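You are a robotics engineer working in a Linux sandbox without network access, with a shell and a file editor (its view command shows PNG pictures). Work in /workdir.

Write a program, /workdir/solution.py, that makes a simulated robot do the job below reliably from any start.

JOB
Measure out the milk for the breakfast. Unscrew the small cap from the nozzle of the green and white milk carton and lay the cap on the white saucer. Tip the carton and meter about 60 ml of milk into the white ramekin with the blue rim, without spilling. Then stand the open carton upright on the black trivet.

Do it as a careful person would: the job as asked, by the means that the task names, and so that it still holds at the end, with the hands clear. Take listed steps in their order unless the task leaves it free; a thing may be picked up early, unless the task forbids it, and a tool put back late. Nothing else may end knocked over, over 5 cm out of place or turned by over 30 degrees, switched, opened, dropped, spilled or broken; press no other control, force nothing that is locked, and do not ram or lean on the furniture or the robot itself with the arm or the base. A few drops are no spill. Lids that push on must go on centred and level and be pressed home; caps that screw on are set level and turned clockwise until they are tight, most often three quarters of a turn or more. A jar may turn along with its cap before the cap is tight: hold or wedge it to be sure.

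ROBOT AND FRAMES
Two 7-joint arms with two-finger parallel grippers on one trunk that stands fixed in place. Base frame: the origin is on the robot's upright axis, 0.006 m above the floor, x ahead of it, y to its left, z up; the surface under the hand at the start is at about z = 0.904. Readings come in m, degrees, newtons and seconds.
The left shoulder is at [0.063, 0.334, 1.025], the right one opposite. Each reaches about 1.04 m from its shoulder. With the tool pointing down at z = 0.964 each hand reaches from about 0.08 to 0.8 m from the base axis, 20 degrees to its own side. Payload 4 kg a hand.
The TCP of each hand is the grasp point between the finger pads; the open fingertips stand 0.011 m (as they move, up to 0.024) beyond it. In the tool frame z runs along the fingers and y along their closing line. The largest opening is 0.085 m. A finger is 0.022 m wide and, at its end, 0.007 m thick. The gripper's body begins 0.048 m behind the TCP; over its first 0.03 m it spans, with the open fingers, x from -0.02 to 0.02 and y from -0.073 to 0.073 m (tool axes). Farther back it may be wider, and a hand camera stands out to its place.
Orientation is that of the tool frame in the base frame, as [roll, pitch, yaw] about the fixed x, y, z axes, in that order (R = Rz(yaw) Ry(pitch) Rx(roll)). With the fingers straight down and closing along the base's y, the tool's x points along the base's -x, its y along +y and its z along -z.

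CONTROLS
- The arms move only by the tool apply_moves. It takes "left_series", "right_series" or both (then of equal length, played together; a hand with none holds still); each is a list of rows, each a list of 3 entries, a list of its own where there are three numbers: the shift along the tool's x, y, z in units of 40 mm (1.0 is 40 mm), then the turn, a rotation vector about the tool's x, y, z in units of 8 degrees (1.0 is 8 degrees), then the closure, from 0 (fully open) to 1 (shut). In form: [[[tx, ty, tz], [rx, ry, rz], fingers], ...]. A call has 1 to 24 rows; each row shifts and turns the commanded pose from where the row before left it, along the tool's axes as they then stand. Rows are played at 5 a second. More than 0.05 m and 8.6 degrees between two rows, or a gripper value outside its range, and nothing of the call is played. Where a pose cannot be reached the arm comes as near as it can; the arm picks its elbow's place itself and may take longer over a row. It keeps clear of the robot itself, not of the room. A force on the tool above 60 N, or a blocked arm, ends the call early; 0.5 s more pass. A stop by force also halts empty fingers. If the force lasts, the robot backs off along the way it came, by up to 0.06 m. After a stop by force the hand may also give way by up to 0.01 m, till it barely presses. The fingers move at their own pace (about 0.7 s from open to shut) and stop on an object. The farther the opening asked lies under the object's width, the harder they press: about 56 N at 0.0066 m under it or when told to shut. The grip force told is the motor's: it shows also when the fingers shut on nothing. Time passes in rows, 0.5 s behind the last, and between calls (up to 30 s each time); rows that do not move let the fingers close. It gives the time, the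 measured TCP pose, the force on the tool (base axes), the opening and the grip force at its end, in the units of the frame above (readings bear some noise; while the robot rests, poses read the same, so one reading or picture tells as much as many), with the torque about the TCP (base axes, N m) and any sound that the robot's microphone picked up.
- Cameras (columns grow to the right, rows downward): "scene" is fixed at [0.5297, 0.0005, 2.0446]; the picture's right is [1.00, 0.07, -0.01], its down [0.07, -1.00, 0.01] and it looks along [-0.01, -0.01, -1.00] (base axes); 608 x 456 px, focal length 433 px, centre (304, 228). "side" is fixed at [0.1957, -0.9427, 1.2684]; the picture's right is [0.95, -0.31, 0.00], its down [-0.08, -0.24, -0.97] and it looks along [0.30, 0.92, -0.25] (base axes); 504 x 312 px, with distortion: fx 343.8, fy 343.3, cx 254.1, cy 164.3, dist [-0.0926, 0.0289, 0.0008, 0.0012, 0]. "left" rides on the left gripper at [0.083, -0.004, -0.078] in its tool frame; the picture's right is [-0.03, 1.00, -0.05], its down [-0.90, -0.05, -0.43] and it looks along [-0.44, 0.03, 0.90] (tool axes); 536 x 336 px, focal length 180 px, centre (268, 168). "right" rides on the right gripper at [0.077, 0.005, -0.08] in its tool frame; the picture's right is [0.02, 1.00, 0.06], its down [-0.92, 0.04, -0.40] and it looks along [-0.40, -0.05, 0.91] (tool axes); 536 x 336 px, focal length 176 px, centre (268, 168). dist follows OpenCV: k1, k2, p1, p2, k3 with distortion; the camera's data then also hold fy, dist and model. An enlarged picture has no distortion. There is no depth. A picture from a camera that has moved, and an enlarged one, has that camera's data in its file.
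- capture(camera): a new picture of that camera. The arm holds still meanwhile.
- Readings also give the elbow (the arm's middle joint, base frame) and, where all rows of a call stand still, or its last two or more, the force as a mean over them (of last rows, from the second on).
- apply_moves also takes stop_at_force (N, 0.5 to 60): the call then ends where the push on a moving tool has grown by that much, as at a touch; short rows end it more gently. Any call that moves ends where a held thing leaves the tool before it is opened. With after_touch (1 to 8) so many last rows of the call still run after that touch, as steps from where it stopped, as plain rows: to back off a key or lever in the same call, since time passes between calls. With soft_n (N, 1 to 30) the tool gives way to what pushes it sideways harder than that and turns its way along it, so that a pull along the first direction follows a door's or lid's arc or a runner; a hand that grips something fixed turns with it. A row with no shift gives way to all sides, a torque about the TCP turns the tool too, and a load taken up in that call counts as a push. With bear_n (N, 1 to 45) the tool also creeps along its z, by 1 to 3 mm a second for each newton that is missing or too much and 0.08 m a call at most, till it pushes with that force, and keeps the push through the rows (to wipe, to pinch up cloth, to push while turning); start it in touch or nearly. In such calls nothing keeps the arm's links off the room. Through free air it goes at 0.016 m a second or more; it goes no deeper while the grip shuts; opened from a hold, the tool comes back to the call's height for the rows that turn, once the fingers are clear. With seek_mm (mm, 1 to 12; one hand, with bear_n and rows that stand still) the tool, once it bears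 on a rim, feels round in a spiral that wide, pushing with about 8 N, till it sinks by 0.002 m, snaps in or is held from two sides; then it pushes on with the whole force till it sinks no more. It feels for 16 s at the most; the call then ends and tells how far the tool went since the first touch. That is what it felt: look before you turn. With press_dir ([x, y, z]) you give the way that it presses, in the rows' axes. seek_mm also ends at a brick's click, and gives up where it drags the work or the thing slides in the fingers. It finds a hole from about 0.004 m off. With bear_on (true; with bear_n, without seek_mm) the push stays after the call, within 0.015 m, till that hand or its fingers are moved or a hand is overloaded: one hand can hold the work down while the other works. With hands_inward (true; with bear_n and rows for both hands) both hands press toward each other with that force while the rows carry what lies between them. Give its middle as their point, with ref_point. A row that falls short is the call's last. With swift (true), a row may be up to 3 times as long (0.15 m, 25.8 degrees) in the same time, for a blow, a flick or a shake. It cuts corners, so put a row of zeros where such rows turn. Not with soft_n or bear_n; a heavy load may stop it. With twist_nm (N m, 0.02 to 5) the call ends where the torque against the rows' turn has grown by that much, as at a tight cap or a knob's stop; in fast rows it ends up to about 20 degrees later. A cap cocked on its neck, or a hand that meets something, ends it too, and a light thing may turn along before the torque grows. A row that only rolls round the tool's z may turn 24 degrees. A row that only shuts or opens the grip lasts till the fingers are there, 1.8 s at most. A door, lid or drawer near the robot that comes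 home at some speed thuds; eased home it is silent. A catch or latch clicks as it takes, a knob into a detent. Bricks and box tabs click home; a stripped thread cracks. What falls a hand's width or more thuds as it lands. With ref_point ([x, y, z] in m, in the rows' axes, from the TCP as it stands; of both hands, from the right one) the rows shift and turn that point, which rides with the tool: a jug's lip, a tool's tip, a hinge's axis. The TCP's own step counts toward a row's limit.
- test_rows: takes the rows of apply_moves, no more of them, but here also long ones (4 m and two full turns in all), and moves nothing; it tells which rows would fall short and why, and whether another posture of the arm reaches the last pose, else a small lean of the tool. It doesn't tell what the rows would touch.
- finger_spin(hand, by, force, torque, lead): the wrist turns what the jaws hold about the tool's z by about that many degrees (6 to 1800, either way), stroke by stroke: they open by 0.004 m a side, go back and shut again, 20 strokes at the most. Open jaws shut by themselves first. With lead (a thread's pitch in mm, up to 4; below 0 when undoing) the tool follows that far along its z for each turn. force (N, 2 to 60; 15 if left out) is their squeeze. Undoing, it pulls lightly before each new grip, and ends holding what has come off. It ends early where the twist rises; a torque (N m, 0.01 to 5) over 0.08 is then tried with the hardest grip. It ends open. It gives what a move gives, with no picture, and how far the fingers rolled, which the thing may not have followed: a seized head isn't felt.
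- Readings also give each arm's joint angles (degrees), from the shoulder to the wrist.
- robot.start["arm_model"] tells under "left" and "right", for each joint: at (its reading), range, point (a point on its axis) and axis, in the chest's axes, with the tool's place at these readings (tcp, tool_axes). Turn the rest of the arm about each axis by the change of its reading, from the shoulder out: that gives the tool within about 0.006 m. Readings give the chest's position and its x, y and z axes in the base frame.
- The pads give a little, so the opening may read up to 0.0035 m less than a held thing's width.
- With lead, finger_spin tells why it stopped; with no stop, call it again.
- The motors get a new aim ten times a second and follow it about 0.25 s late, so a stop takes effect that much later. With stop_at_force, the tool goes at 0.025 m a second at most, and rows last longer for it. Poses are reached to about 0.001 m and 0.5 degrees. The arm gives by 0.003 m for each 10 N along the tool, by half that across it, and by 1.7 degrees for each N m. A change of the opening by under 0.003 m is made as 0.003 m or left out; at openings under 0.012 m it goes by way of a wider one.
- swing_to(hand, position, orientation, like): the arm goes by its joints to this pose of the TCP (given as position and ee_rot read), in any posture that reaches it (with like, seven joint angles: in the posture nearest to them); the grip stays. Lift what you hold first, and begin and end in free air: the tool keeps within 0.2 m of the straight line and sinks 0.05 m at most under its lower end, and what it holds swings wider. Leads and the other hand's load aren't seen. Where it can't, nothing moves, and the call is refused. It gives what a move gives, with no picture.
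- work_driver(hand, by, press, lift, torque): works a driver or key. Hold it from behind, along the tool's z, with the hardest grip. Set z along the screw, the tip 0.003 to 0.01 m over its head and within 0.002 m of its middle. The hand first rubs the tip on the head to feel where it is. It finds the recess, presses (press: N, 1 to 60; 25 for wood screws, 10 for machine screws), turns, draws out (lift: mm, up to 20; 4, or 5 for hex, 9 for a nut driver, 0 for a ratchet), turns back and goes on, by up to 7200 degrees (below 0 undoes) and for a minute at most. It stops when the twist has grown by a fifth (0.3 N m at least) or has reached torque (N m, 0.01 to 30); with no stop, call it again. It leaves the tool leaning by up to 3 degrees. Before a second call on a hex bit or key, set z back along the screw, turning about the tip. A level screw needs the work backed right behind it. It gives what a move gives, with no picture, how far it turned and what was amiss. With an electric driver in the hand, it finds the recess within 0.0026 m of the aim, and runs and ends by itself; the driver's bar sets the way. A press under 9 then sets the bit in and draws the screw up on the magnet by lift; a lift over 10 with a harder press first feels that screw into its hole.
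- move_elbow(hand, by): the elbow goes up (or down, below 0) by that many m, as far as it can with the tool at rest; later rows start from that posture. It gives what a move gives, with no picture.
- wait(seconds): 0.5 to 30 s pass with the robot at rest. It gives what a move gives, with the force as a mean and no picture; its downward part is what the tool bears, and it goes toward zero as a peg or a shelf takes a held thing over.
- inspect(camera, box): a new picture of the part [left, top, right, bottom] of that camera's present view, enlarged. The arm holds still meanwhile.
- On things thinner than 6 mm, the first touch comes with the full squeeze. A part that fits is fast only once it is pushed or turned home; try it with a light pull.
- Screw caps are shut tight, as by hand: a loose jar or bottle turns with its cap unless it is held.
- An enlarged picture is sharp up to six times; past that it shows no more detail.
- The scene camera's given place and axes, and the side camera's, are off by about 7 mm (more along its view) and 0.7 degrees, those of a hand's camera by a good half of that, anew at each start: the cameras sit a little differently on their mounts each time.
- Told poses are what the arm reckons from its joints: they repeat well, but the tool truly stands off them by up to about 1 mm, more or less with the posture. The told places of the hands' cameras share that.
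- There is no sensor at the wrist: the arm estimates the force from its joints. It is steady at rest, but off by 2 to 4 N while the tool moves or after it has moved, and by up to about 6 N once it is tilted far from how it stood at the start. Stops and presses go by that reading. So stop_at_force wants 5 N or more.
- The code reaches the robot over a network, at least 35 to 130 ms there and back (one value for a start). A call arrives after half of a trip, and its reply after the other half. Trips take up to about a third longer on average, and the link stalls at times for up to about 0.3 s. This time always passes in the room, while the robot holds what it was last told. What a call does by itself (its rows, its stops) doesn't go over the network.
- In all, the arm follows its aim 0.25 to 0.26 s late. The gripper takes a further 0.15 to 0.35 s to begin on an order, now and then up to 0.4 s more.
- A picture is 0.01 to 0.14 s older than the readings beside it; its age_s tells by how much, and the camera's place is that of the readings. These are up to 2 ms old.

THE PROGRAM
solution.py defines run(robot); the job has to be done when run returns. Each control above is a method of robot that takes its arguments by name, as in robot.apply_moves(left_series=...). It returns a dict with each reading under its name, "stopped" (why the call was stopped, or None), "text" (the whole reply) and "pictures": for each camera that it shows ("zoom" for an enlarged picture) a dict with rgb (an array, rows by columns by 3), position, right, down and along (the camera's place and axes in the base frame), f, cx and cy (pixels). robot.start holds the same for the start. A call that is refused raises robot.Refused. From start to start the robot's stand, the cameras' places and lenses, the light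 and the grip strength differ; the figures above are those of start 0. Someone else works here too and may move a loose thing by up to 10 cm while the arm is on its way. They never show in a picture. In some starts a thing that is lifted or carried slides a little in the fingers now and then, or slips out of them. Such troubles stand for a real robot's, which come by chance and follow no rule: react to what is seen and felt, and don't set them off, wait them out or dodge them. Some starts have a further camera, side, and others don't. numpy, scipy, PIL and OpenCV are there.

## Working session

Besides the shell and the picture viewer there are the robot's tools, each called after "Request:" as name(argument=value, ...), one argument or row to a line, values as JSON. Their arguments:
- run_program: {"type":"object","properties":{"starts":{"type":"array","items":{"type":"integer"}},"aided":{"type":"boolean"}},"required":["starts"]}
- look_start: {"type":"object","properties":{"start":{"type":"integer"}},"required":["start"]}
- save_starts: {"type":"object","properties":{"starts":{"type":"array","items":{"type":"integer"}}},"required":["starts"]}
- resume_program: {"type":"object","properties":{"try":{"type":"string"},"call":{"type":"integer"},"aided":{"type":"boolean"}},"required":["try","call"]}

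Start 0 reads:
time: 0.0
left_position: [0.3639, 0.096, 1.2027]
left_ee_rot: [-180.0, 0.0, -179.9]
left_contact_force: [0.0, 0.0, 0.0]
left_moment: [0.0, 0.0, 0.0]
left_gripper_width: 0.0853
left_grasp_force: 0.0
left_joint angles: [36.0, 10.7, -1.8, 65.7, 0.4, 103.6, 142.2]
left_elbow: [0.126, 0.288, 1.4381]
right_position: [0.3662, -0.2781, 1.203]
right_ee_rot: [180.0, 0.0, 180.0]
right_contact_force: [0.0, 0.0, 0.0]
right_moment: [0.0, 0.0, 0.0]
right_gripper_width: 0.0853
right_grasp_force: 0.0
right_joint angles: [104.2, -12.6, 76.9, 78.9, 12.7, 103.7, 155.4]
right_elbow: [0.0911, -0.4109, 1.4371]
chest position: [0.0002, 0.0001, 1.0249]
chest axes: [[1.0, 0.0001, 0.0], [-0.0001, 1.0, 0.0], [0.0, 0.0, 1.0]]
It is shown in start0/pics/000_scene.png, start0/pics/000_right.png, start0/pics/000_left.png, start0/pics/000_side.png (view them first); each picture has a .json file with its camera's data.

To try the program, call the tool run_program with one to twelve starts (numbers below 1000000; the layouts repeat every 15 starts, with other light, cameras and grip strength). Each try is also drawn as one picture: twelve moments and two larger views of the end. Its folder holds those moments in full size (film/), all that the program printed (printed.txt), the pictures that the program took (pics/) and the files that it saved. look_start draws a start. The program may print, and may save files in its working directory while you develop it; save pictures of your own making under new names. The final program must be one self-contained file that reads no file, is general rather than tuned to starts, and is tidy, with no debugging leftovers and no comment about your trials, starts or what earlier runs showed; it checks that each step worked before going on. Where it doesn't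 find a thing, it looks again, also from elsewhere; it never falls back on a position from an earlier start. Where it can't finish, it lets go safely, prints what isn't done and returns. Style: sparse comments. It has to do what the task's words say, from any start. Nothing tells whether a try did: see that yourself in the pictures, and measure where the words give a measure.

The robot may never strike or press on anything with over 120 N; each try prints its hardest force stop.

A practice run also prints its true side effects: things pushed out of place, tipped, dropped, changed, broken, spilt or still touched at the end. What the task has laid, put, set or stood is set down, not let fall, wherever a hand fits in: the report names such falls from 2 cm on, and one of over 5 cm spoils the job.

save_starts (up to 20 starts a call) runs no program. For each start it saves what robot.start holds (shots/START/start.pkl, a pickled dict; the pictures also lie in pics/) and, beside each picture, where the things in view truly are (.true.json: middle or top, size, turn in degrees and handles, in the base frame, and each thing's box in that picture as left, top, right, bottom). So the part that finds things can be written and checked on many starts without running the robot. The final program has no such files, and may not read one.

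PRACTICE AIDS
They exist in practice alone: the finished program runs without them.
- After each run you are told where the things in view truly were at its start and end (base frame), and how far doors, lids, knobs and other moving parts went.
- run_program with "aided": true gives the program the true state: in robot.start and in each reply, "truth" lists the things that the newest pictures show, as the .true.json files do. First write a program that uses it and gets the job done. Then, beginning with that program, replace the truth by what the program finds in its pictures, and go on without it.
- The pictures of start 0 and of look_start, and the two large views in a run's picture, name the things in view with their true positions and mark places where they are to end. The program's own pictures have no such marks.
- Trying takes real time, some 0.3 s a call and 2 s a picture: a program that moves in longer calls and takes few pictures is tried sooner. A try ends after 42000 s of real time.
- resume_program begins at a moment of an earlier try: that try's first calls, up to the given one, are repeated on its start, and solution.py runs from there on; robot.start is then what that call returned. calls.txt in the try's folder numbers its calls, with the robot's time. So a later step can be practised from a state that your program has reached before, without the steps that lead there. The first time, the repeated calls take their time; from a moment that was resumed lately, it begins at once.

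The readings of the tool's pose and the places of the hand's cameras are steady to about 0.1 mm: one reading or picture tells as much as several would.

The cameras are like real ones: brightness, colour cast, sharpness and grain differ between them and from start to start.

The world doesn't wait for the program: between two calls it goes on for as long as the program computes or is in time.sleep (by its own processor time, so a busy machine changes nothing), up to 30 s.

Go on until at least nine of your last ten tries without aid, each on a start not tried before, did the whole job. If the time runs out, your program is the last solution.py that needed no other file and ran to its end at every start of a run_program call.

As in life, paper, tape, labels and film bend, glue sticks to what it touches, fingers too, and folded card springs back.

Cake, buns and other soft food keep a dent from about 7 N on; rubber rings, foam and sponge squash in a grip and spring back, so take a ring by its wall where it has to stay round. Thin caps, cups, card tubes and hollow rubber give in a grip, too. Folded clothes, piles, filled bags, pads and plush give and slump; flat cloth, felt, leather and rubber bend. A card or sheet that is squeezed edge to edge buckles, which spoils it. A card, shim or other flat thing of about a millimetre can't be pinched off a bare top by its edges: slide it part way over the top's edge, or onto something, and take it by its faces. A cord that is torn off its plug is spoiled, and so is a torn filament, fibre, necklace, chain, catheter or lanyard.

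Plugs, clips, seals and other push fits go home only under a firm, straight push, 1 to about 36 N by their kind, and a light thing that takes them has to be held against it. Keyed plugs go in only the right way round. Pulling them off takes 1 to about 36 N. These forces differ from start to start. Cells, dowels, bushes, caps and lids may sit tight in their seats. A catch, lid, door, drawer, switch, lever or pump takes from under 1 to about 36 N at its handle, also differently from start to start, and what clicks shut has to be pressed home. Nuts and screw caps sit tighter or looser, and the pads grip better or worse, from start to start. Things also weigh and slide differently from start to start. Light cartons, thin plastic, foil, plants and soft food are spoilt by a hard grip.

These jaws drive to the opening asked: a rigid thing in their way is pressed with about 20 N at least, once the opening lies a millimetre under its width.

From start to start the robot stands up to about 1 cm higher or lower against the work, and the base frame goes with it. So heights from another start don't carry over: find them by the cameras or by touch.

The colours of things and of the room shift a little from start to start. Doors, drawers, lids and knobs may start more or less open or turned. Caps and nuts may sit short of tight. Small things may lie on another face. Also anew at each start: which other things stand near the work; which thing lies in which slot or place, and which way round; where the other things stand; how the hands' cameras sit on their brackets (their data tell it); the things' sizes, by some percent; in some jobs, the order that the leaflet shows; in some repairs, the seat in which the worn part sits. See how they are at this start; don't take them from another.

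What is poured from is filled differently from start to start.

```bash
cd /workdir; ls -laR . | head -50; cat start0/pics/*.json; nproc; free -g; python3 -c "import cv2, scipy, numpy; print(cv2.__version__, scipy.__version__, numpy.__version__)"
```

```text
.:
total 16
drwxr-xr-x  4 agent agent 4096 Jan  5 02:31 .
drwxr-xr-x 22 root  root  4096 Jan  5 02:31 ..
drwxr-xr-x  2 agent agent 4096 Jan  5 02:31 pics
drwxr-xr-x  3 agent agent 4096 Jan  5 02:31 start0

./pics:
total 8
drwxr-xr-x 2 agent agent 4096 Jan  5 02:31 .
drwxr-xr-x 4 agent agent 4096 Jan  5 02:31 ..

./start0:
total 12
drwxr-xr-x 3 agent agent 4096 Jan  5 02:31 .
drwxr-xr-x 4 agent agent 4096 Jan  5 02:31 ..
drwxr-xr-x 2 agent agent 4096 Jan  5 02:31 pics

./start0/pics:
total 1356
drwxr-xr-x 2 agent agent   4096 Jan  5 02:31 .
drwxr-xr-x 3 agent agent   4096 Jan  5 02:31 ..
-rw-r--r-- 1 agent agent    195 Jan  1  1970 000_left.json
-rw-r--r-- 1 agent agent 286749 Jan  1  1970 000_left.png
-rw-r--r-- 1 agent agent    197 Jan  1  1970 000_right.json
-rw-r--r-- 1 agent agent 302370 Jan  1  1970 000_right.png
-rw-r--r-- 1 agent agent    200 Jan  1  1970 000_scene.json
-rw-r--r-- 1 agent agent 518227 Jan  1  1970 000_scene.png
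-rw-r--r-- 1 agent agent    277 Jan  1  1970 000_side.json
-rw-r--r-- 1 agent agent 247277 Jan  1  1970 000_side.png
{"position": [0.2815, 0.0923, 1.281], "right": [0.024, 0.9985, 0.0488], "down": [0.8992, -0.0429, 0.4354], "along": [0.4368, 0.0333, -0.899], "f": 179.6, "cx": 268.0, "cy": 168.0, "age_s": 0.031}{"position": [0.29, -0.273, 1.283], "right": [-0.0223, 0.9979, -0.0621], "down": [0.9152, 0.0453, 0.4006], "along": [0.4026, -0.0478, -0.9141], "f": 175.5, "cx": 268.0, "cy": 168.0, "age_s": 0.034}{"position": [0.5297, 0.0005, 2.0446], "right": [0.9974, 0.0719, -0.0064], "down": [0.072, -0.9974, 0.0087], "along": [-0.0057, -0.0091, -0.9999], "f": 433.3, "cx": 304.0, "cy": 228.0, "age_s": 0.102}{"position": [0.1957, -0.9427, 1.2684], "right": [0.9499, -0.3127, 0.0], "down": [-0.0792, -0.2406, -0.9674], "along": [0.3025, 0.9189, -0.2533], "f": 343.8, "cx": 254.1, "cy": 164.3, "fy": 343.3, "dist": [-0.0926, 0.0289, 0.0008, 0.0012, 0], "model": "radial", "age_s": 0.073}2
               total        used        free      shared  buff/cache   available
Mem:               3           0           3           0           0           3
Swap:              0           0           0
4.12.0 1.16.1 2.3.5
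```

View /workdir/start0/pics/000_scene.png

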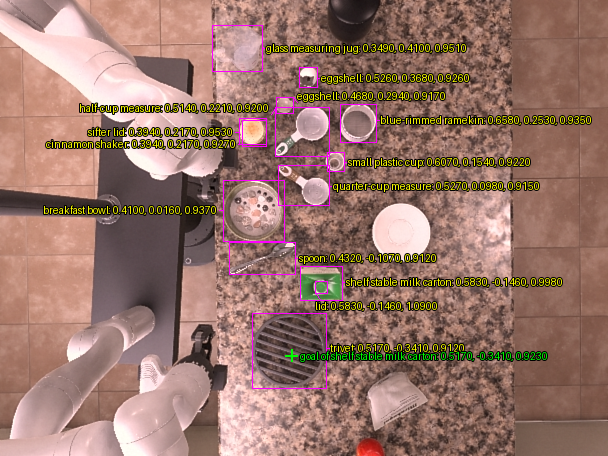

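View /workdir/start0/pics/000_right.png

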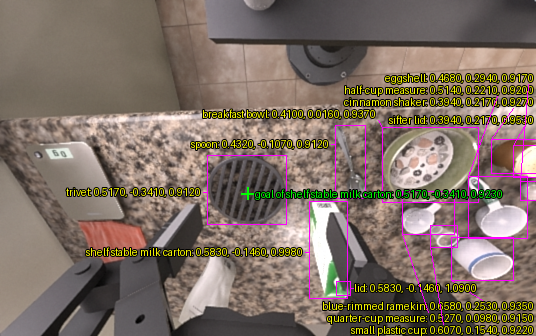

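View /workdir/start0/pics/000_left.png

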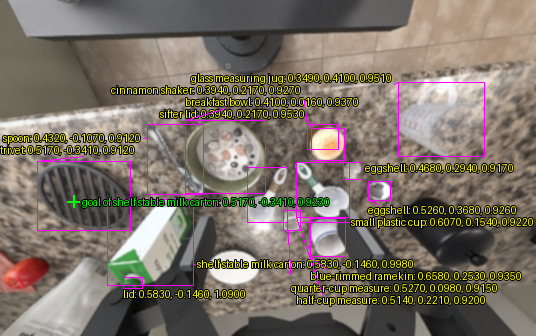

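View /workdir/start0/pics/000_side.png

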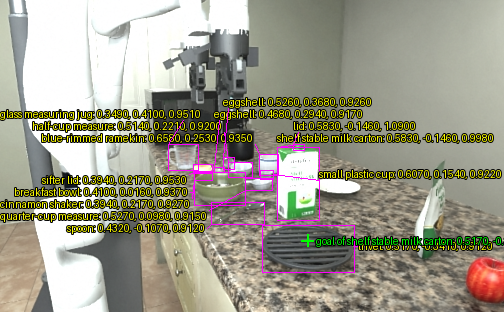

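Request:
save_starts(
  starts=[0,1,2,3,4,5,6,7,8,9,10,11,12,13,14,15,16,17,18,19],
)

```text
shots/0: start.pkl, pics/000_scene.true.json, pics/000_right.true.json, pics/000_left.true.json, pics/000_side.true.json
shots/1: start.pkl, pics/000_scene.true.json, pics/000_right.true.json, pics/000_left.true.json, pics/000_side.true.json
shots/2: start.pkl, pics/000_scene.true.json, pics/000_right.true.json, pics/000_left.true.json, pics/000_side.true.json
shots/3: start.pkl, pics/000_scene.true.json, pics/000_right.true.json, pics/000_left.true.json, pics/000_side.true.json
shots/4: start.pkl, pics/000_scene.true.json, pics/000_right.true.json, pics/000_left.true.json, pics/000_side.true.json
shots/5: start.pkl, pics/000_scene.true.json, pics/000_right.true.json, pics/000_left.true.json, pics/000_side.true.json
shots/6: start.pkl, pics/000_scene.true.json, pics/000_right.true.json, pics/000_left.true.json, pics/000_side.true.json
shots/7: start.pkl, pics/000_scene.true.json, pics/000_right.true.json, pics/000_left.true.json, pics/000_side.true.json
shots/8: start.pkl, pics/000_scene.true.json, pics/000_right.true.json, pics/000_left.true.json, pics/000_side.true.json
shots/9: start.pkl, pics/000_scene.true.json, pics/000_right.true.json, pics/000_left.true.json, pics/000_side.true.json
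shots/10: start.pkl, pics/000_scene.true.json, pics/000_right.true.json, pics/000_left.true.json, pics/000_side.true.json
shots/11: start.pkl, pics/000_scene.true.json, pics/000_right.true.json, pics/000_left.true.json, pics/000_side.true.json
shots/12: start.pkl, pics/000_scene.true.json, pics/000_right.true.json, pics/000_left.true.json, pics/000_side.true.json
shots/13: start.pkl, pics/000_scene.true.json, pics/000_right.true.json, pics/000_left.true.json, pics/000_side.true.json
shots/14: start.pkl, pics/000_scene.true.json, pics/000_right.true.json, pics/000_left.true.json, pics/000_side.true.json
shots/15: start.pkl, pics/000_scene.true.json, pics/000_right.true.json, pics/000_left.true.json, pics/000_side.true.json
shots/16: start.pkl, pics/000_scene.true.json, pics/000_right.true.json, pics/000_left.true.json, pics/000_side.true.json
shots/17: start.pkl, pics/000_scene.true.json, pics/000_right.true.json, pics/000_left.true.json, pics/000_side.true.json
shots/18: start.pkl, pics/000_scene.true.json, pics/000_right.true.json, pics/000_left.true.json, pics/000_side.true.json
shots/19: start.pkl, pics/000_scene.true.json, pics/000_right.true.json, pics/000_left.true.json, pics/000_side.true.json
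```

```bash
cd /workdir; ls shots/0 shots/0/pics; cat shots/0/pics/000_scene.true.json; python3 -c "
import pickle
d=pickle.load(open('shots/0/start.pkl','rb'))
for k,v in d.items():
    if k=='pictures':
        for c,p in v.items(): print(c,{a:(b if a!='rgb' else b.shape) for a,b in p.items()})
    else: print(k,':',v)
"
```

```text
shots/0:
pics
start.pkl

shots/0/pics:
000_left.json
000_left.png
000_left.true.json
000_right.json
000_right.png
000_right.true.json
000_scene.json
000_scene.png
000_scene.true.json
000_side.json
000_side.png
000_side.true.json
{"time_s": 0.0, "things": [{"name": "shelf stable milk carton", "centre": [0.583, -0.146, 0.998], "size": [0.09, 0.061, 0.188], "yaw": 4.0, "tilt": 0, "foot_top_z": [0.904, 1.092], "box": [300, 266, 342, 300]}, {"name": "blue-rimmed ramekin", "centre": [0.658, 0.253, 0.935], "size": [0.085, 0.085, 0.062], "yaw": 33.0, "tilt": 0, "foot_top_z": [0.904, 0.966], "box": [340, 104, 376, 142]}, {"name": "trivet", "centre": [0.517, -0.341, 0.912], "size": [0.194, 0.194, 0.017], "yaw": -15.0, "tilt": 0, "foot_top_z": [0.904, 0.92], "box": [252, 313, 326, 388]}, {"name": "sifter lid", "centre": [0.394, 0.217, 0.953], "size": [0.068, 0.066, 0.015], "yaw": 18.0, "tilt": 0, "foot_top_z": [0.946, 0.961], "box": [239, 118, 266, 144]}, {"name": "lid", "centre": [0.583, -0.146, 1.09], "size": [0.027, 0.027, 0.011], "yaw": 4.0, "tilt": 0, "foot_top_z": [1.084, 1.095], "box": [315, 281, 327, 293]}, {"name": "breakfast bowl", "centre": [0.41, 0.016, 0.937], "size": [0.15, 0.148, 0.067], "yaw": 4.0, "tilt": 0, "foot_top_z": [0.904, 0.971], "box": [223, 180, 284, 241]}, {"name": "cinnamon shaker", "centre": [0.394, 0.217, 0.927], "size": [0.063, 0.062, 0.046], "yaw": 18.0, "tilt": 0, "foot_top_z": [0.904, 0.95], "box": [242, 120, 266,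 146]}, {"name": "quarter-cup measure", "centre": [0.527, 0.098, 0.915], "size": [0.155, 0.067, 0.031], "yaw": 148.0, "tilt": 7, "foot_top_z": [0.89, 0.94], "box": [278, 165, 329, 205]}, {"name": "spoon", "centre": [0.432, -0.107, 0.912], "size": [0.186, 0.039, 0.016], "yaw": 25.0, "tilt": 3, "foot_top_z": [0.903, 0.921], "box": [229, 242, 295, 274]}, {"name": "half-cup measure", "centre": [0.514, 0.221, 0.92], "size": [0.165, 0.08, 0.04], "yaw": -139.0, "tilt": 7, "foot_top_z": [0.889, 0.951], "box": [275, 107, 329, 156]}, {"name": "eggshell", "centre": [0.468, 0.294, 0.917], "size": [0.042, 0.041, 0.026], "yaw": 7.0, "tilt": 7, "foot_top_z": [0.9, 0.933], "box": [276, 97, 293, 113]}, {"name": "small plastic cup", "centre": [0.607, 0.154, 0.922], "size": [0.047, 0.047, 0.037], "yaw": 43.0, "tilt": 0, "foot_top_z": [0.904, 0.94], "box": [327, 152, 344, 171]}, {"name": "glass measuring jug", "centre": [0.349, 0.41, 0.951], "size": [0.134, 0.088, 0.094], "yaw": 18.0, "tilt": 0, "foot_top_z": [0.904, 0.998], "box": [212, 25, 262, 71]}, {"name": "eggshell", "centre": [0.526, 0.368, 0.926], "size": [0.046, 0.05, 0.047], "yaw": -31.0, "tilt": 26, "foot_top_z": [0.892, 0.96], "box": [299, 67, 317, 87]}]}stopped : None
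text : time: 0.0
left_position: [0.3639, 0.096, 1.2027]
left_ee_rot: [-180.0, 0.0, -179.9]
left_contact_force: [0.0, 0.0, 0.0]
left_moment: [0.0, 0.0, 0.0]
left_gripper_width: 0.0853
left_grasp_force: 0.0
left_joint angles: [36.0, 10.7, -1.8, 65.7, 0.4, 103.6, 142.2]
left_elbow: [0.126, 0.288, 1.4381]
right_position: [0.3662, -0.2781, 1.203]
right_ee_rot: [180.0, 0.0, 180.0]
right_contact_force: [0.0, 0.0, 0.0]
right_moment: [0.0, 0.0, 0.0]
right_gripper_width: 0.0853
right_grasp_force: 0.0
right_joint angles: [104.2, -12.6, 76.9, 78.9, 12.7, 103.7, 155.4]
right_elbow: [0.0911, -0.4109, 1.4371]
chest position: [0.0002, 0.0001, 1.0249]
chest axes: [[1.0, 0.0001, 0.0], [-0.0001, 1.0, 0.0], [0.0, 0.0, 1.0]]
time : 0.0
left_position : [0.3639, 0.096, 1.2027]
left_ee_rot : [-180.0, 0.0, -179.9]
left_contact_force : [0.0, 0.0, 0.0]
left_moment : [0.0, 0.0, 0.0]
left_gripper_width : 0.0853
left_grasp_force : 0.0
left_joint angles : [36.0, 10.7, -1.8, 65.7, 0.4, 103.6, 142.2]
left_elbow : [0.126, 0.288, 1.4381]
right_position : [0.3662, -0.2781, 1.203]
right_ee_rot : [180.0, 0.0, 180.0]
right_contact_force : [0.0, 0.0, 0.0]
right_moment : [0.0, 0.0, 0.0]
right_gripper_width : 0.0853
right_grasp_force : 0.0
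right_joint angles : [104.2, -12.6, 76.9, 78.9, 12.7, 103.7, 155.4]
right_elbow : [0.0911, -0.4109, 1.4371]
chest position : [0.0002, 0.0001, 1.0249]
chest axes : [[1.0, 0.0001, 0.0], [-0.0001, 1.0, 0.0], [0.0, 0.0, 1.0]]
scene {'position': array([5.2970e-01, 5.0000e-04, 2.0446e+00]), 'right': array([ 0.9974,  0.0719, -0.0064]), 'down': array([ 0.072 , -0.9974,  0.0087]), 'along': array([-0.0057, -0.0091, -0.9999]), 'f': 433.3, 'cx': 304.0, 'cy': 228.0, 'age_s': 0.102, 'rgb': (456, 608, 3)}
right {'position': array([ 0.29 , -0.273,  1.283]), 'right': array([-0.0223,  0.9979, -0.0621]), 'down': array([0.9152, 0.0453, 0.4006]), 'along': array([ 0.4026, -0.0478, -0.9141]), 'f': 175.5, 'cx': 268.0, 'cy': 168.0, 'age_s': 0.034, 'rgb': (336, 536, 3)}
left {'position': array([0.2815, 0.0923, 1.281 ]), 'right': array([0.024 , 0.9985, 0.0488]), 'down': array([ 0.8992, -0.0429,  0.4354]), 'along': array([ 0.4368,  0.0333, -0.899 ]), 'f': 179.6, 'cx': 268.0, 'cy': 168.0, 'age_s': 0.031, 'rgb': (336, 536, 3)}
side {'position': array([ 0.1957, -0.9427,  1.2684]), 'right': array([ 0.9499, -0.3127,  0.    ]), 'down': array([-0.0792, -0.2406, -0.9674]), 'along': array([ 0.3025,  0.9189, -0.2533]), 'f': 343.8, 'cx': 254.1, 'cy': 164.3, 'fy': 343.3, 'dist': array([-0.0926,  0.0289,  0.0008,  0.0012,  0.    ]), 'model': 'radial', 'age_s': 0.073, 'rgb': (312, 504, 3)}
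arm_model : {'left': {'at': [36.04, 10.72, -1.82, 65.69, 0.39, 103.59, 142.21], 'range': [[-175.0, 175.0], [-126.0, 126.0], [-175.0, 175.0], [2.0, 145.0], [-175.0, 175.0], [-117.0, 117.0], [-175.0, 175.0]], 'point': [[0.06, 0.33, -0.1284], [0.0632, 0.3343, 0.0], [0.0986, 0.3165, 0.2067], [0.1263, 0.2884, 0.4135], [0.2826, 0.1594, 0.4625], [0.3639, 0.0962, 0.4874], [0.3639, 0.0961, 0.3199]], 'axis': [[0.0, 0.0, -1.0], [0.5883, 0.8086, 0.0], [0.1504, -0.1094, 0.9826], [0.6132, 0.7899, -0.0059], [0.7686, -0.595, 0.2351], [0.612, 0.7909, 0.0006], [0.0005, 0.0004, -1.0]], 'slides': [False, False, False, False, False, False, False], 'tcp': [0.3639, 0.0962, 0.1779], 'tool_axes': [[-1.0, -0.001, -0.0005], [-0.001, 1.0, 0.0004], [0.0005, 0.0004, -1.0]]}, 'right': {'at': [104.21, -12.63, 76.94, 78.89, 12.7, 103.66, 155.44], 'range': [[-175.0, 175.0], [-126.0, 126.0], [-175.0, 175.0], [2.0, 145.0], [-175.0, 175.0], [-117.0, 117.0], [-175.0, 175.0]], 'point': [[0.06, -0.33, -0.1284], [0.0652, -0.3287, 0.0], [0.0827, -0.3717, 0.2053], [0.0911, -0.4108, 0.4119], [0.2724, -0.3212, 0.4626], [0.366, -0.2783, 0.4876], [0.366, -0.2782, 0.3202]], 'axis': [[0.0, 0.0, 1.0], [-0.9694, -0.2454, 0.0], [-0.0537, 0.212, -0.9758], [-0.4523, 0.866, 0.2131], [-0.8839, -0.4035, -0.2365], [-0.4151, 0.9098, -0.0005], [-0.0006, 0.0003, 1.0]], 'slides': [False, False, False, False, False, False, False], 'tcp': [0.3661, -0.2782, 0.1781], 'tool_axes': [[-1.0, 0.0005, -0.0006], [0.0005, 1.0, -0.0003], [0.0006, -0.0003, -1.0]]}}
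```

```bash
cd /workdir; mkdir -p dev; cat > dev/mont.py <<'E'
import sys, cv2, numpy as np
def mont(files, out, cols=3, scale=1.0):
    ims=[cv2.imread(f) if isinstance(f,str) else f for f in files]
    ims=[cv2.resize(i,None,fx=scale,fy=scale,interpolation=cv2.INTER_AREA if scale<1 else cv2.INTER_CUBIC) for i in ims]
    h=max(i.shape[0] for i in ims); w=max(i.shape[1] for i in ims)
    rows=(len(ims)+cols-1)//cols
    M=np.zeros((rows*h,cols*w,3),np.uint8)
    for k,i in enumerate(ims):
        M[k//cols*h:k//cols*h+i.shape[0],k%cols*w:k%cols*w+i.shape[1]]=i
        if isinstance(files[k],str): cv2.putText(M,files[k][-32:],(k%cols*w+3,k//cols*h+12),0,0.4,(0,255,255),1)
    cv2.imwrite(out,M)
if __name__=='__main__':
    mont(sys.argv[4:],sys.argv[1],int(sys.argv[2]),float(sys.argv[3]))
E
python3 dev/mont.py dev/m1.png 3 1 shots/{0,1,2,3,4,5,6,7,8}/pics/000_scene.png
python3 dev/mont.py dev/m2.png 3 1 shots/{9,10,11,12,13,14,15,16,17}/pics/000_scene.png
python3 - <<'E'
import json,pickle
for s in range(20):
    t=json.load(open(f'shots/{s}/pics/000_scene.true.json'))['things']
    d=pickle.load(open(f'shots/{s}/start.pkl','rb'))
    print(s, d['left_position'], d['right_position'], d['chest position'], d['pictures']['scene']['position'], d['pictures']['scene']['f'], d['pictures'].get('side',{}).get('position'))
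    for x in t:
        if any(k in x['name'] for k in ['carton','ramekin','trivet','saucer']) or x['name']=='lid':
            print('    ',x['name'],x['centre'],x['size'],x['yaw'],x['foot_top_z'])
E
```

```text
0 [0.3639, 0.096, 1.2027] [0.3662, -0.2781, 1.203] [0.0002, 0.0001, 1.0249] [5.2970e-01 5.0000e-04 2.0446e+00] 433.3 [ 0.1957 -0.9427  1.2684]
     shelf stable milk carton [0.583, -0.146, 0.998] [0.09, 0.061, 0.188] 4.0 [0.904, 1.092]
     blue-rimmed ramekin [0.658, 0.253, 0.935] [0.085, 0.085, 0.062] 33.0 [0.904, 0.966]
     trivet [0.517, -0.341, 0.912] [0.194, 0.194, 0.017] -15.0 [0.904, 0.92]
     lid [0.583, -0.146, 1.09] [0.027, 0.027, 0.011] 4.0 [1.084, 1.095]
1 [0.3742, 0.0413, 1.2438] [0.266, -0.6132, 1.2042] [0.0001, -0.0001, 1.0248] [ 0.6289 -0.292   2.059 ] 469.3 [1.049  0.5528 1.3377]
     shelf stable milk carton [0.509, -0.207, 0.999] [0.09, 0.061, 0.188] -5.0 [0.905, 1.093]
     blue-rimmed ramekin [0.631, 0.162, 0.936] [0.085, 0.085, 0.062] 3.0 [0.905, 0.967]
     trivet [0.717, -0.096, 0.913] [0.194, 0.194, 0.017] -23.0 [0.905, 0.922]
     lid [0.509, -0.207, 1.091] [0.027, 0.027, 0.011] -5.0 [1.086, 1.097]
     saucer [0.429, -0.361, 0.915] [0.15, 0.148, 0.02] -3.0 [0.905, 0.925]
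2 [0.457, 0.0524, 1.2096] [0.2803, -0.2511, 1.2586] [0.0, 0.0, 1.0248] [ 0.5546 -0.0446  2.0339] 572.8 [ 1.0728 -0.7879  1.2686]
     shelf stable milk carton [0.528, -0.227, 1.004] [0.09, 0.061, 0.188] -5.0 [0.91, 1.098]
     blue-rimmed ramekin [0.658, 0.186, 0.941] [0.085, 0.085, 0.062] 10.0 [0.91, 0.972]
     trivet [0.469, -0.4, 0.919] [0.187, 0.187, 0.018] 5.0 [0.91, 0.928]
     lid [0.528, -0.227, 1.096] [0.027, 0.027, 0.011] -5.0 [1.091, 1.102]
3 [0.3532, 0.1317, 1.2138] [0.3242, -0.1925, 1.2141] [0.0003, -0.0001, 1.0247] [0.4337 0.1498 1.9486] 508.4 [ 1.603  -0.2776  1.5592]
     shelf stable milk carton [0.535, -0.157, 1.009] [0.09, 0.061, 0.188] 0.0 [0.915, 1.103]
     blue-rimmed ramekin [0.622, 0.264, 0.946] [0.085, 0.085, 0.062] 7.0 [0.915, 0.977]
     trivet [0.732, -0.022, 0.925] [0.179, 0.179, 0.019] 8.0 [0.915, 0.934]
     lid [0.535, -0.157, 1.101] [0.027, 0.027, 0.011] 0.0 [1.095, 1.106]
     saucer [0.481, -0.311, 0.925] [0.15, 0.148, 0.02] 14.0 [0.915, 0.935]
4 [0.4575, 0.0456, 1.2118] [0.3105, -0.212, 1.212] [0.0001, -0.0, 1.0247] [0.5636 0.0315 2.026 ] 487.9 [ 1.2124 -0.4963  1.4415]
     shelf stable milk carton [0.557, -0.172, 1.007] [0.09, 0.061, 0.188] 5.0 [0.913, 1.101]
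     blue-rimmed ramekin [0.624, 0.228, 0.944] [0.085, 0.085, 0.062] 39.0 [0.913, 0.975]
     trivet [0.492, -0.363, 0.921] [0.167, 0.167, 0.017] 13.0 [0.913, 0.93]
     lid [0.557, -0.172, 1.099] [0.027, 0.027, 0.011] 5.0 [1.093, 1.104]
     saucer [0.732, -0.042, 0.923] [0.15, 0.148, 0.02] 3.0 [0.913, 0.933]
5 [0.4565, 0.0567, 1.2077] [0.3676, -0.2752, 1.2073] [0.0001, 0.0001, 1.0248] [0.6314 0.0404 1.9304] 462.7 [ 1.3579 -0.1086  1.3577]
     shelf stable milk carton [0.569, -0.214, 1.002] [0.09, 0.061, 0.188] -1.0 [0.908, 1.096]
     blue-rimmed ramekin [0.667, 0.188, 0.94] [0.085, 0.085, 0.062] 29.0 [0.908, 0.971]
     trivet [0.753, -0.11, 0.917] [0.187, 0.187, 0.018] -12.0 [0.908, 0.926]
     lid [0.569, -0.214, 1.094] [0.027, 0.027, 0.011] -1.0 [1.089, 1.1]
     saucer [0.493, -0.407, 0.918] [0.15, 0.148, 0.02] -3.0 [0.908, 0.929]
6 [0.3644, 0.0946, 1.2071] [0.2894, -0.5947, 1.2071] [0.0001, 0.0, 1.0249] [ 0.7866 -0.2196  2.0696] 477.1 [ 1.3587 -0.6303  1.3093]
     shelf stable milk carton [0.536, -0.166, 1.002] [0.09, 0.061, 0.188] 5.0 [0.908, 1.096]
     blue-rimmed ramekin [0.586, 0.25, 0.94] [0.085, 0.085, 0.062] 42.0 [0.908, 0.971]
     trivet [0.716, -0.057, 0.917] [0.173, 0.173, 0.018] 23.0 [0.908, 0.926]
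     lid [0.536, -0.166, 1.094] [0.027, 0.027, 0.011] 5.0 [1.089, 1.1]
7 [0.3525, 0.1315, 1.2027] [0.3551, -0.1232, 1.2302] [-0.0002, 0.0001, 1.0247] [0.6562 0.3535 1.886 ] 458.5 [ 1.0414 -0.4999  1.2668]
     shelf stable milk carton [0.531, -0.093, 0.998] [0.09, 0.061, 0.188] 7.0 [0.904, 1.092]
     blue-rimmed ramekin [0.581, 0.294, 0.935] [0.085, 0.085, 0.062] 21.0 [0.904, 0.966]
     trivet [0.69, 0.028, 0.913] [0.186, 0.186, 0.018] -11.0 [0.904, 0.921]
     lid [0.531, -0.093, 1.09] [0.027, 0.027, 0.011] 7.0 [1.084, 1.095]
     saucer [0.48, -0.281, 0.914] [0.15, 0.148, 0.02] 26.0 [0.904, 0.924]
8 [0.4588, 0.0279, 1.2102] [0.3501, -0.2974, 1.2104] [-0.0001, -0.0, 1.0249] [ 0.8216 -0.1329  1.9455] 607.5 [ 1.3339 -0.0785  1.3304]
     shelf stable milk carton [0.551, -0.199, 1.005] [0.09, 0.061, 0.188] 1.0 [0.911, 1.099]
     blue-rimmed ramekin [0.649, 0.179, 0.942] [0.085, 0.085, 0.062] 10.0 [0.911, 0.973]
     trivet [0.492, -0.363, 0.92] [0.176, 0.176, 0.017] -17.0 [0.911, 0.929]
     lid [0.551, -0.199, 1.097] [0.027, 0.027, 0.011] 1.0 [1.092, 1.103]
     saucer [0.735, -0.102, 0.921] [0.15, 0.148, 0.02] 17.0 [0.911, 0.931]
9 [0.3552, 0.1242, 1.2064] [0.3405, -0.1597, 1.2067] [0.0, -0.0001, 1.0247] [ 0.5917 -0.0455  1.9416] 569.3 [1.2406 0.4519 1.4623]
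     shelf stable milk carton [0.579, -0.14, 1.001] [0.09, 0.061, 0.188] 2.0 [0.907, 1.095]
     blue-rimmed ramekin [0.657, 0.276, 0.938] [0.085, 0.085, 0.062] 6.0 [0.907, 0.969]
     trivet [0.762, -0.014, 0.917] [0.186, 0.186, 0.019] -8.0 [0.907, 0.926]
     lid [0.579, -0.14, 1.093] [0.027, 0.027, 0.011] 2.0 [1.088, 1.099]
     saucer [0.506, -0.31, 0.917] [0.15, 0.148, 0.02] 12.0 [0.907, 0.927]
10 [0.46, -0.0038, 1.2017] [0.339, -0.3107, 1.2014] [0.0, 0.0, 1.0247] [ 0.5524 -0.153   1.9974] 565.6 [ 0.9875 -0.7993  1.4686]
     shelf stable milk carton [0.535, -0.288, 0.996] [0.09, 0.061, 0.188] -7.0 [0.902, 1.09]
     blue-rimmed ramekin [0.665, 0.064, 0.933] [0.085, 0.085, 0.062] 12.0 [0.902, 0.965]
     trivet [0.431, -0.456, 0.911] [0.171, 0.171, 0.017] -6.0 [0.902, 0.919]
     lid [0.535, -0.288, 1.088] [0.027, 0.027, 0.011] -7.0 [1.083, 1.094]
11 [0.3735, 0.0477, 1.2089] [0.3521, -0.2952, 1.2088] [0.0001, -0.0, 1.0248] [0.7229 0.2587 2.3029] 603.2 [ 1.0479 -0.7428  1.4109]
     shelf stable milk carton [0.548, -0.192, 1.004] [0.09, 0.061, 0.188] 1.0 [0.91, 1.098]
     blue-rimmed ramekin [0.637, 0.192, 0.941] [0.085, 0.085, 0.062] 34.0 [0.91, 0.972]
     trivet [0.464, -0.368, 0.919] [0.187, 0.187, 0.018] -13.0 [0.91, 0.928]
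     lid [0.548, -0.192, 1.096] [0.027, 0.027, 0.011] 1.0 [1.09, 1.101]
12 [0.3576, 0.1162, 1.207] [0.3267, -0.187, 1.2063] [-0.0002, -0.0, 1.0248] [ 0.5448 -0.2289  2.0171] 484.6 [ 1.7032 -0.1304  1.4411]
     shelf stable milk carton [0.577, -0.145, 1.002] [0.09, 0.061, 0.188] 1.0 [0.908, 1.096]
     blue-rimmed ramekin [0.666, 0.24, 0.939] [0.085, 0.085, 0.062] 37.0 [0.908, 0.97]
     trivet [0.502, -0.317, 0.916] [0.173, 0.173, 0.017] 15.0 [0.908, 0.924]
     lid [0.577, -0.145, 1.094] [0.027, 0.027, 0.011] 1.0 [1.088, 1.099]
13 [0.4579, 0.043, 1.2165] [0.3504, -0.2976, 1.2162] [0.0, -0.0001, 1.0247] [ 0.9237 -0.0374  1.8979] 441.0 [1.1992 0.3994 1.4627]
     shelf stable milk carton [0.553, -0.284, 1.011] [0.09, 0.061, 0.188] -6.0 [0.917, 1.105]
     blue-rimmed ramekin [0.698, 0.108, 0.948] [0.085, 0.085, 0.062] 30.0 [0.917, 0.979]
     trivet [0.776, -0.18, 0.926] [0.183, 0.183, 0.017] 11.0 [0.917, 0.934]
     lid [0.553, -0.284, 1.103] [0.027, 0.027, 0.011] -6.0 [1.097, 1.108]
     saucer [0.496, -0.448, 0.927] [0.15, 0.148, 0.02] -8.0 [0.917, 0.937]
14 [0.4595, 0.0016, 1.2014] [0.3639, -0.2813, 1.2018] [-0.0001, -0.0, 1.0247] [0.7134 0.205  1.8589] 497.9 [0.869  0.6321 1.3085]
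     shelf stable milk carton [0.545, -0.292, 0.997] [0.09, 0.061, 0.188] -6.0 [0.903, 1.091]
     blue-rimmed ramekin [0.679, 0.061, 0.934] [0.085, 0.085, 0.062] 22.0 [0.903, 0.965]
     trivet [0.76, -0.227, 0.912] [0.177, 0.177, 0.018] 8.0 [0.903, 0.921]
     lid [0.545, -0.292, 1.089] [0.027, 0.027, 0.011] -6.0 [1.083, 1.094]
     saucer [0.44, -0.466, 0.913] [0.15, 0.148, 0.02] -19.0 [0.903, 0.923]
15 [0.367, 0.0835, 1.2029] [0.3286, -0.1835, 1.2023] [-0.0, 0.0001, 1.0249] [0.6461 0.1233 2.0131] 462.3 [0.6141 0.8205 1.264 ]
     shelf stable milk carton [0.583, -0.146, 0.998] [0.09, 0.061, 0.188] 4.0 [0.904, 1.092]
     blue-rimmed ramekin [0.658, 0.253, 0.935] [0.085, 0.085, 0.062] 33.0 [0.904, 0.966]
     trivet [0.517, -0.341, 0.912] [0.194, 0.194, 0.017] -15.0 [0.904, 0.92]
     lid [0.583, -0.146, 1.09] [0.027, 0.027, 0.011] 4.0 [1.084, 1.095]
16 [0.3627, 0.1009, 1.2041] [0.3158, -0.2045, 1.2039] [0.0, -0.0, 1.025] [ 0.6024 -0.0768  1.9436] 489.9 [ 1.0662 -0.606   1.3799]
     shelf stable milk carton [0.509, -0.207, 0.999] [0.09, 0.061, 0.188] -5.0 [0.905, 1.093]
     blue-rimmed ramekin [0.631, 0.162, 0.936] [0.085, 0.085, 0.062] 3.0 [0.905, 0.967]
     trivet [0.717, -0.096, 0.913] [0.194, 0.194, 0.017] -23.0 [0.905, 0.922]
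     lid [0.509, -0.207, 1.091] [0.027, 0.027, 0.011] -5.0 [1.086, 1.097]
     saucer [0.429, -0.361, 0.915] [0.15, 0.148, 0.02] -3.0 [0.905, 0.925]
17 [0.4582, 0.0344, 1.2092] [0.368, -0.2753, 1.2092] [-0.0001, 0.0002, 1.0247] [0.5769 0.02   2.0211] 468.9 [1.2849 0.2066 1.3407]
     shelf stable milk carton [0.528, -0.227, 1.004] [0.09, 0.061, 0.188] -5.0 [0.91, 1.098]
     blue-rimmed ramekin [0.658, 0.186, 0.941] [0.085, 0.085, 0.062] 10.0 [0.91, 0.972]
     trivet [0.469, -0.401, 0.919] [0.187, 0.187, 0.018] 5.0 [0.91, 0.928]
     lid [0.528, -0.227, 1.096] [0.027, 0.027, 0.011] -5.0 [1.091, 1.102]
     saucer [0.736, -0.158, 0.92] [0.15, 0.148, 0.02] 0.0 [0.91, 0.93]
18 [0.3647, 0.0933, 1.2141] [0.3348, -0.1714, 1.2141] [-0.0001, -0.0, 1.0247] [ 0.4293 -0.0244  1.9497] 447.0 [ 1.3282 -0.1301  1.3712]
     shelf stable milk carton [0.535, -0.157, 1.009] [0.09, 0.061, 0.188] 0.0 [0.915, 1.103]
     blue-rimmed ramekin [0.621, 0.264, 0.946] [0.085, 0.085, 0.062] 7.0 [0.915, 0.977]
     trivet [0.732, -0.022, 0.925] [0.179, 0.179, 0.019] 8.0 [0.915, 0.934]
     lid [0.535, -0.157, 1.101] [0.027, 0.027, 0.011] 0.0 [1.095, 1.106]
     saucer [0.481, -0.311, 0.925] [0.15, 0.148, 0.02] 14.0 [0.915, 0.935]
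19 [0.3707, 0.0634, 1.2117] [0.3447, -0.3049, 1.2121] [-0.0001, -0.0001, 1.0248] [ 0.3493 -0.0706  2.0303] 529.0 [1.3311 0.034  1.3763]
     shelf stable milk carton [0.557, -0.172, 1.007] [0.09, 0.061, 0.188] 5.0 [0.913, 1.101]
     blue-rimmed ramekin [0.624, 0.228, 0.944] [0.085, 0.085, 0.062] 39.0 [0.913, 0.975]
     trivet [0.492, -0.363, 0.921] [0.167, 0.167, 0.017] 13.0 [0.913, 0.93]
     lid [0.557, -0.172, 1.099] [0.027, 0.027, 0.011] 5.0 [1.093, 1.104]
```

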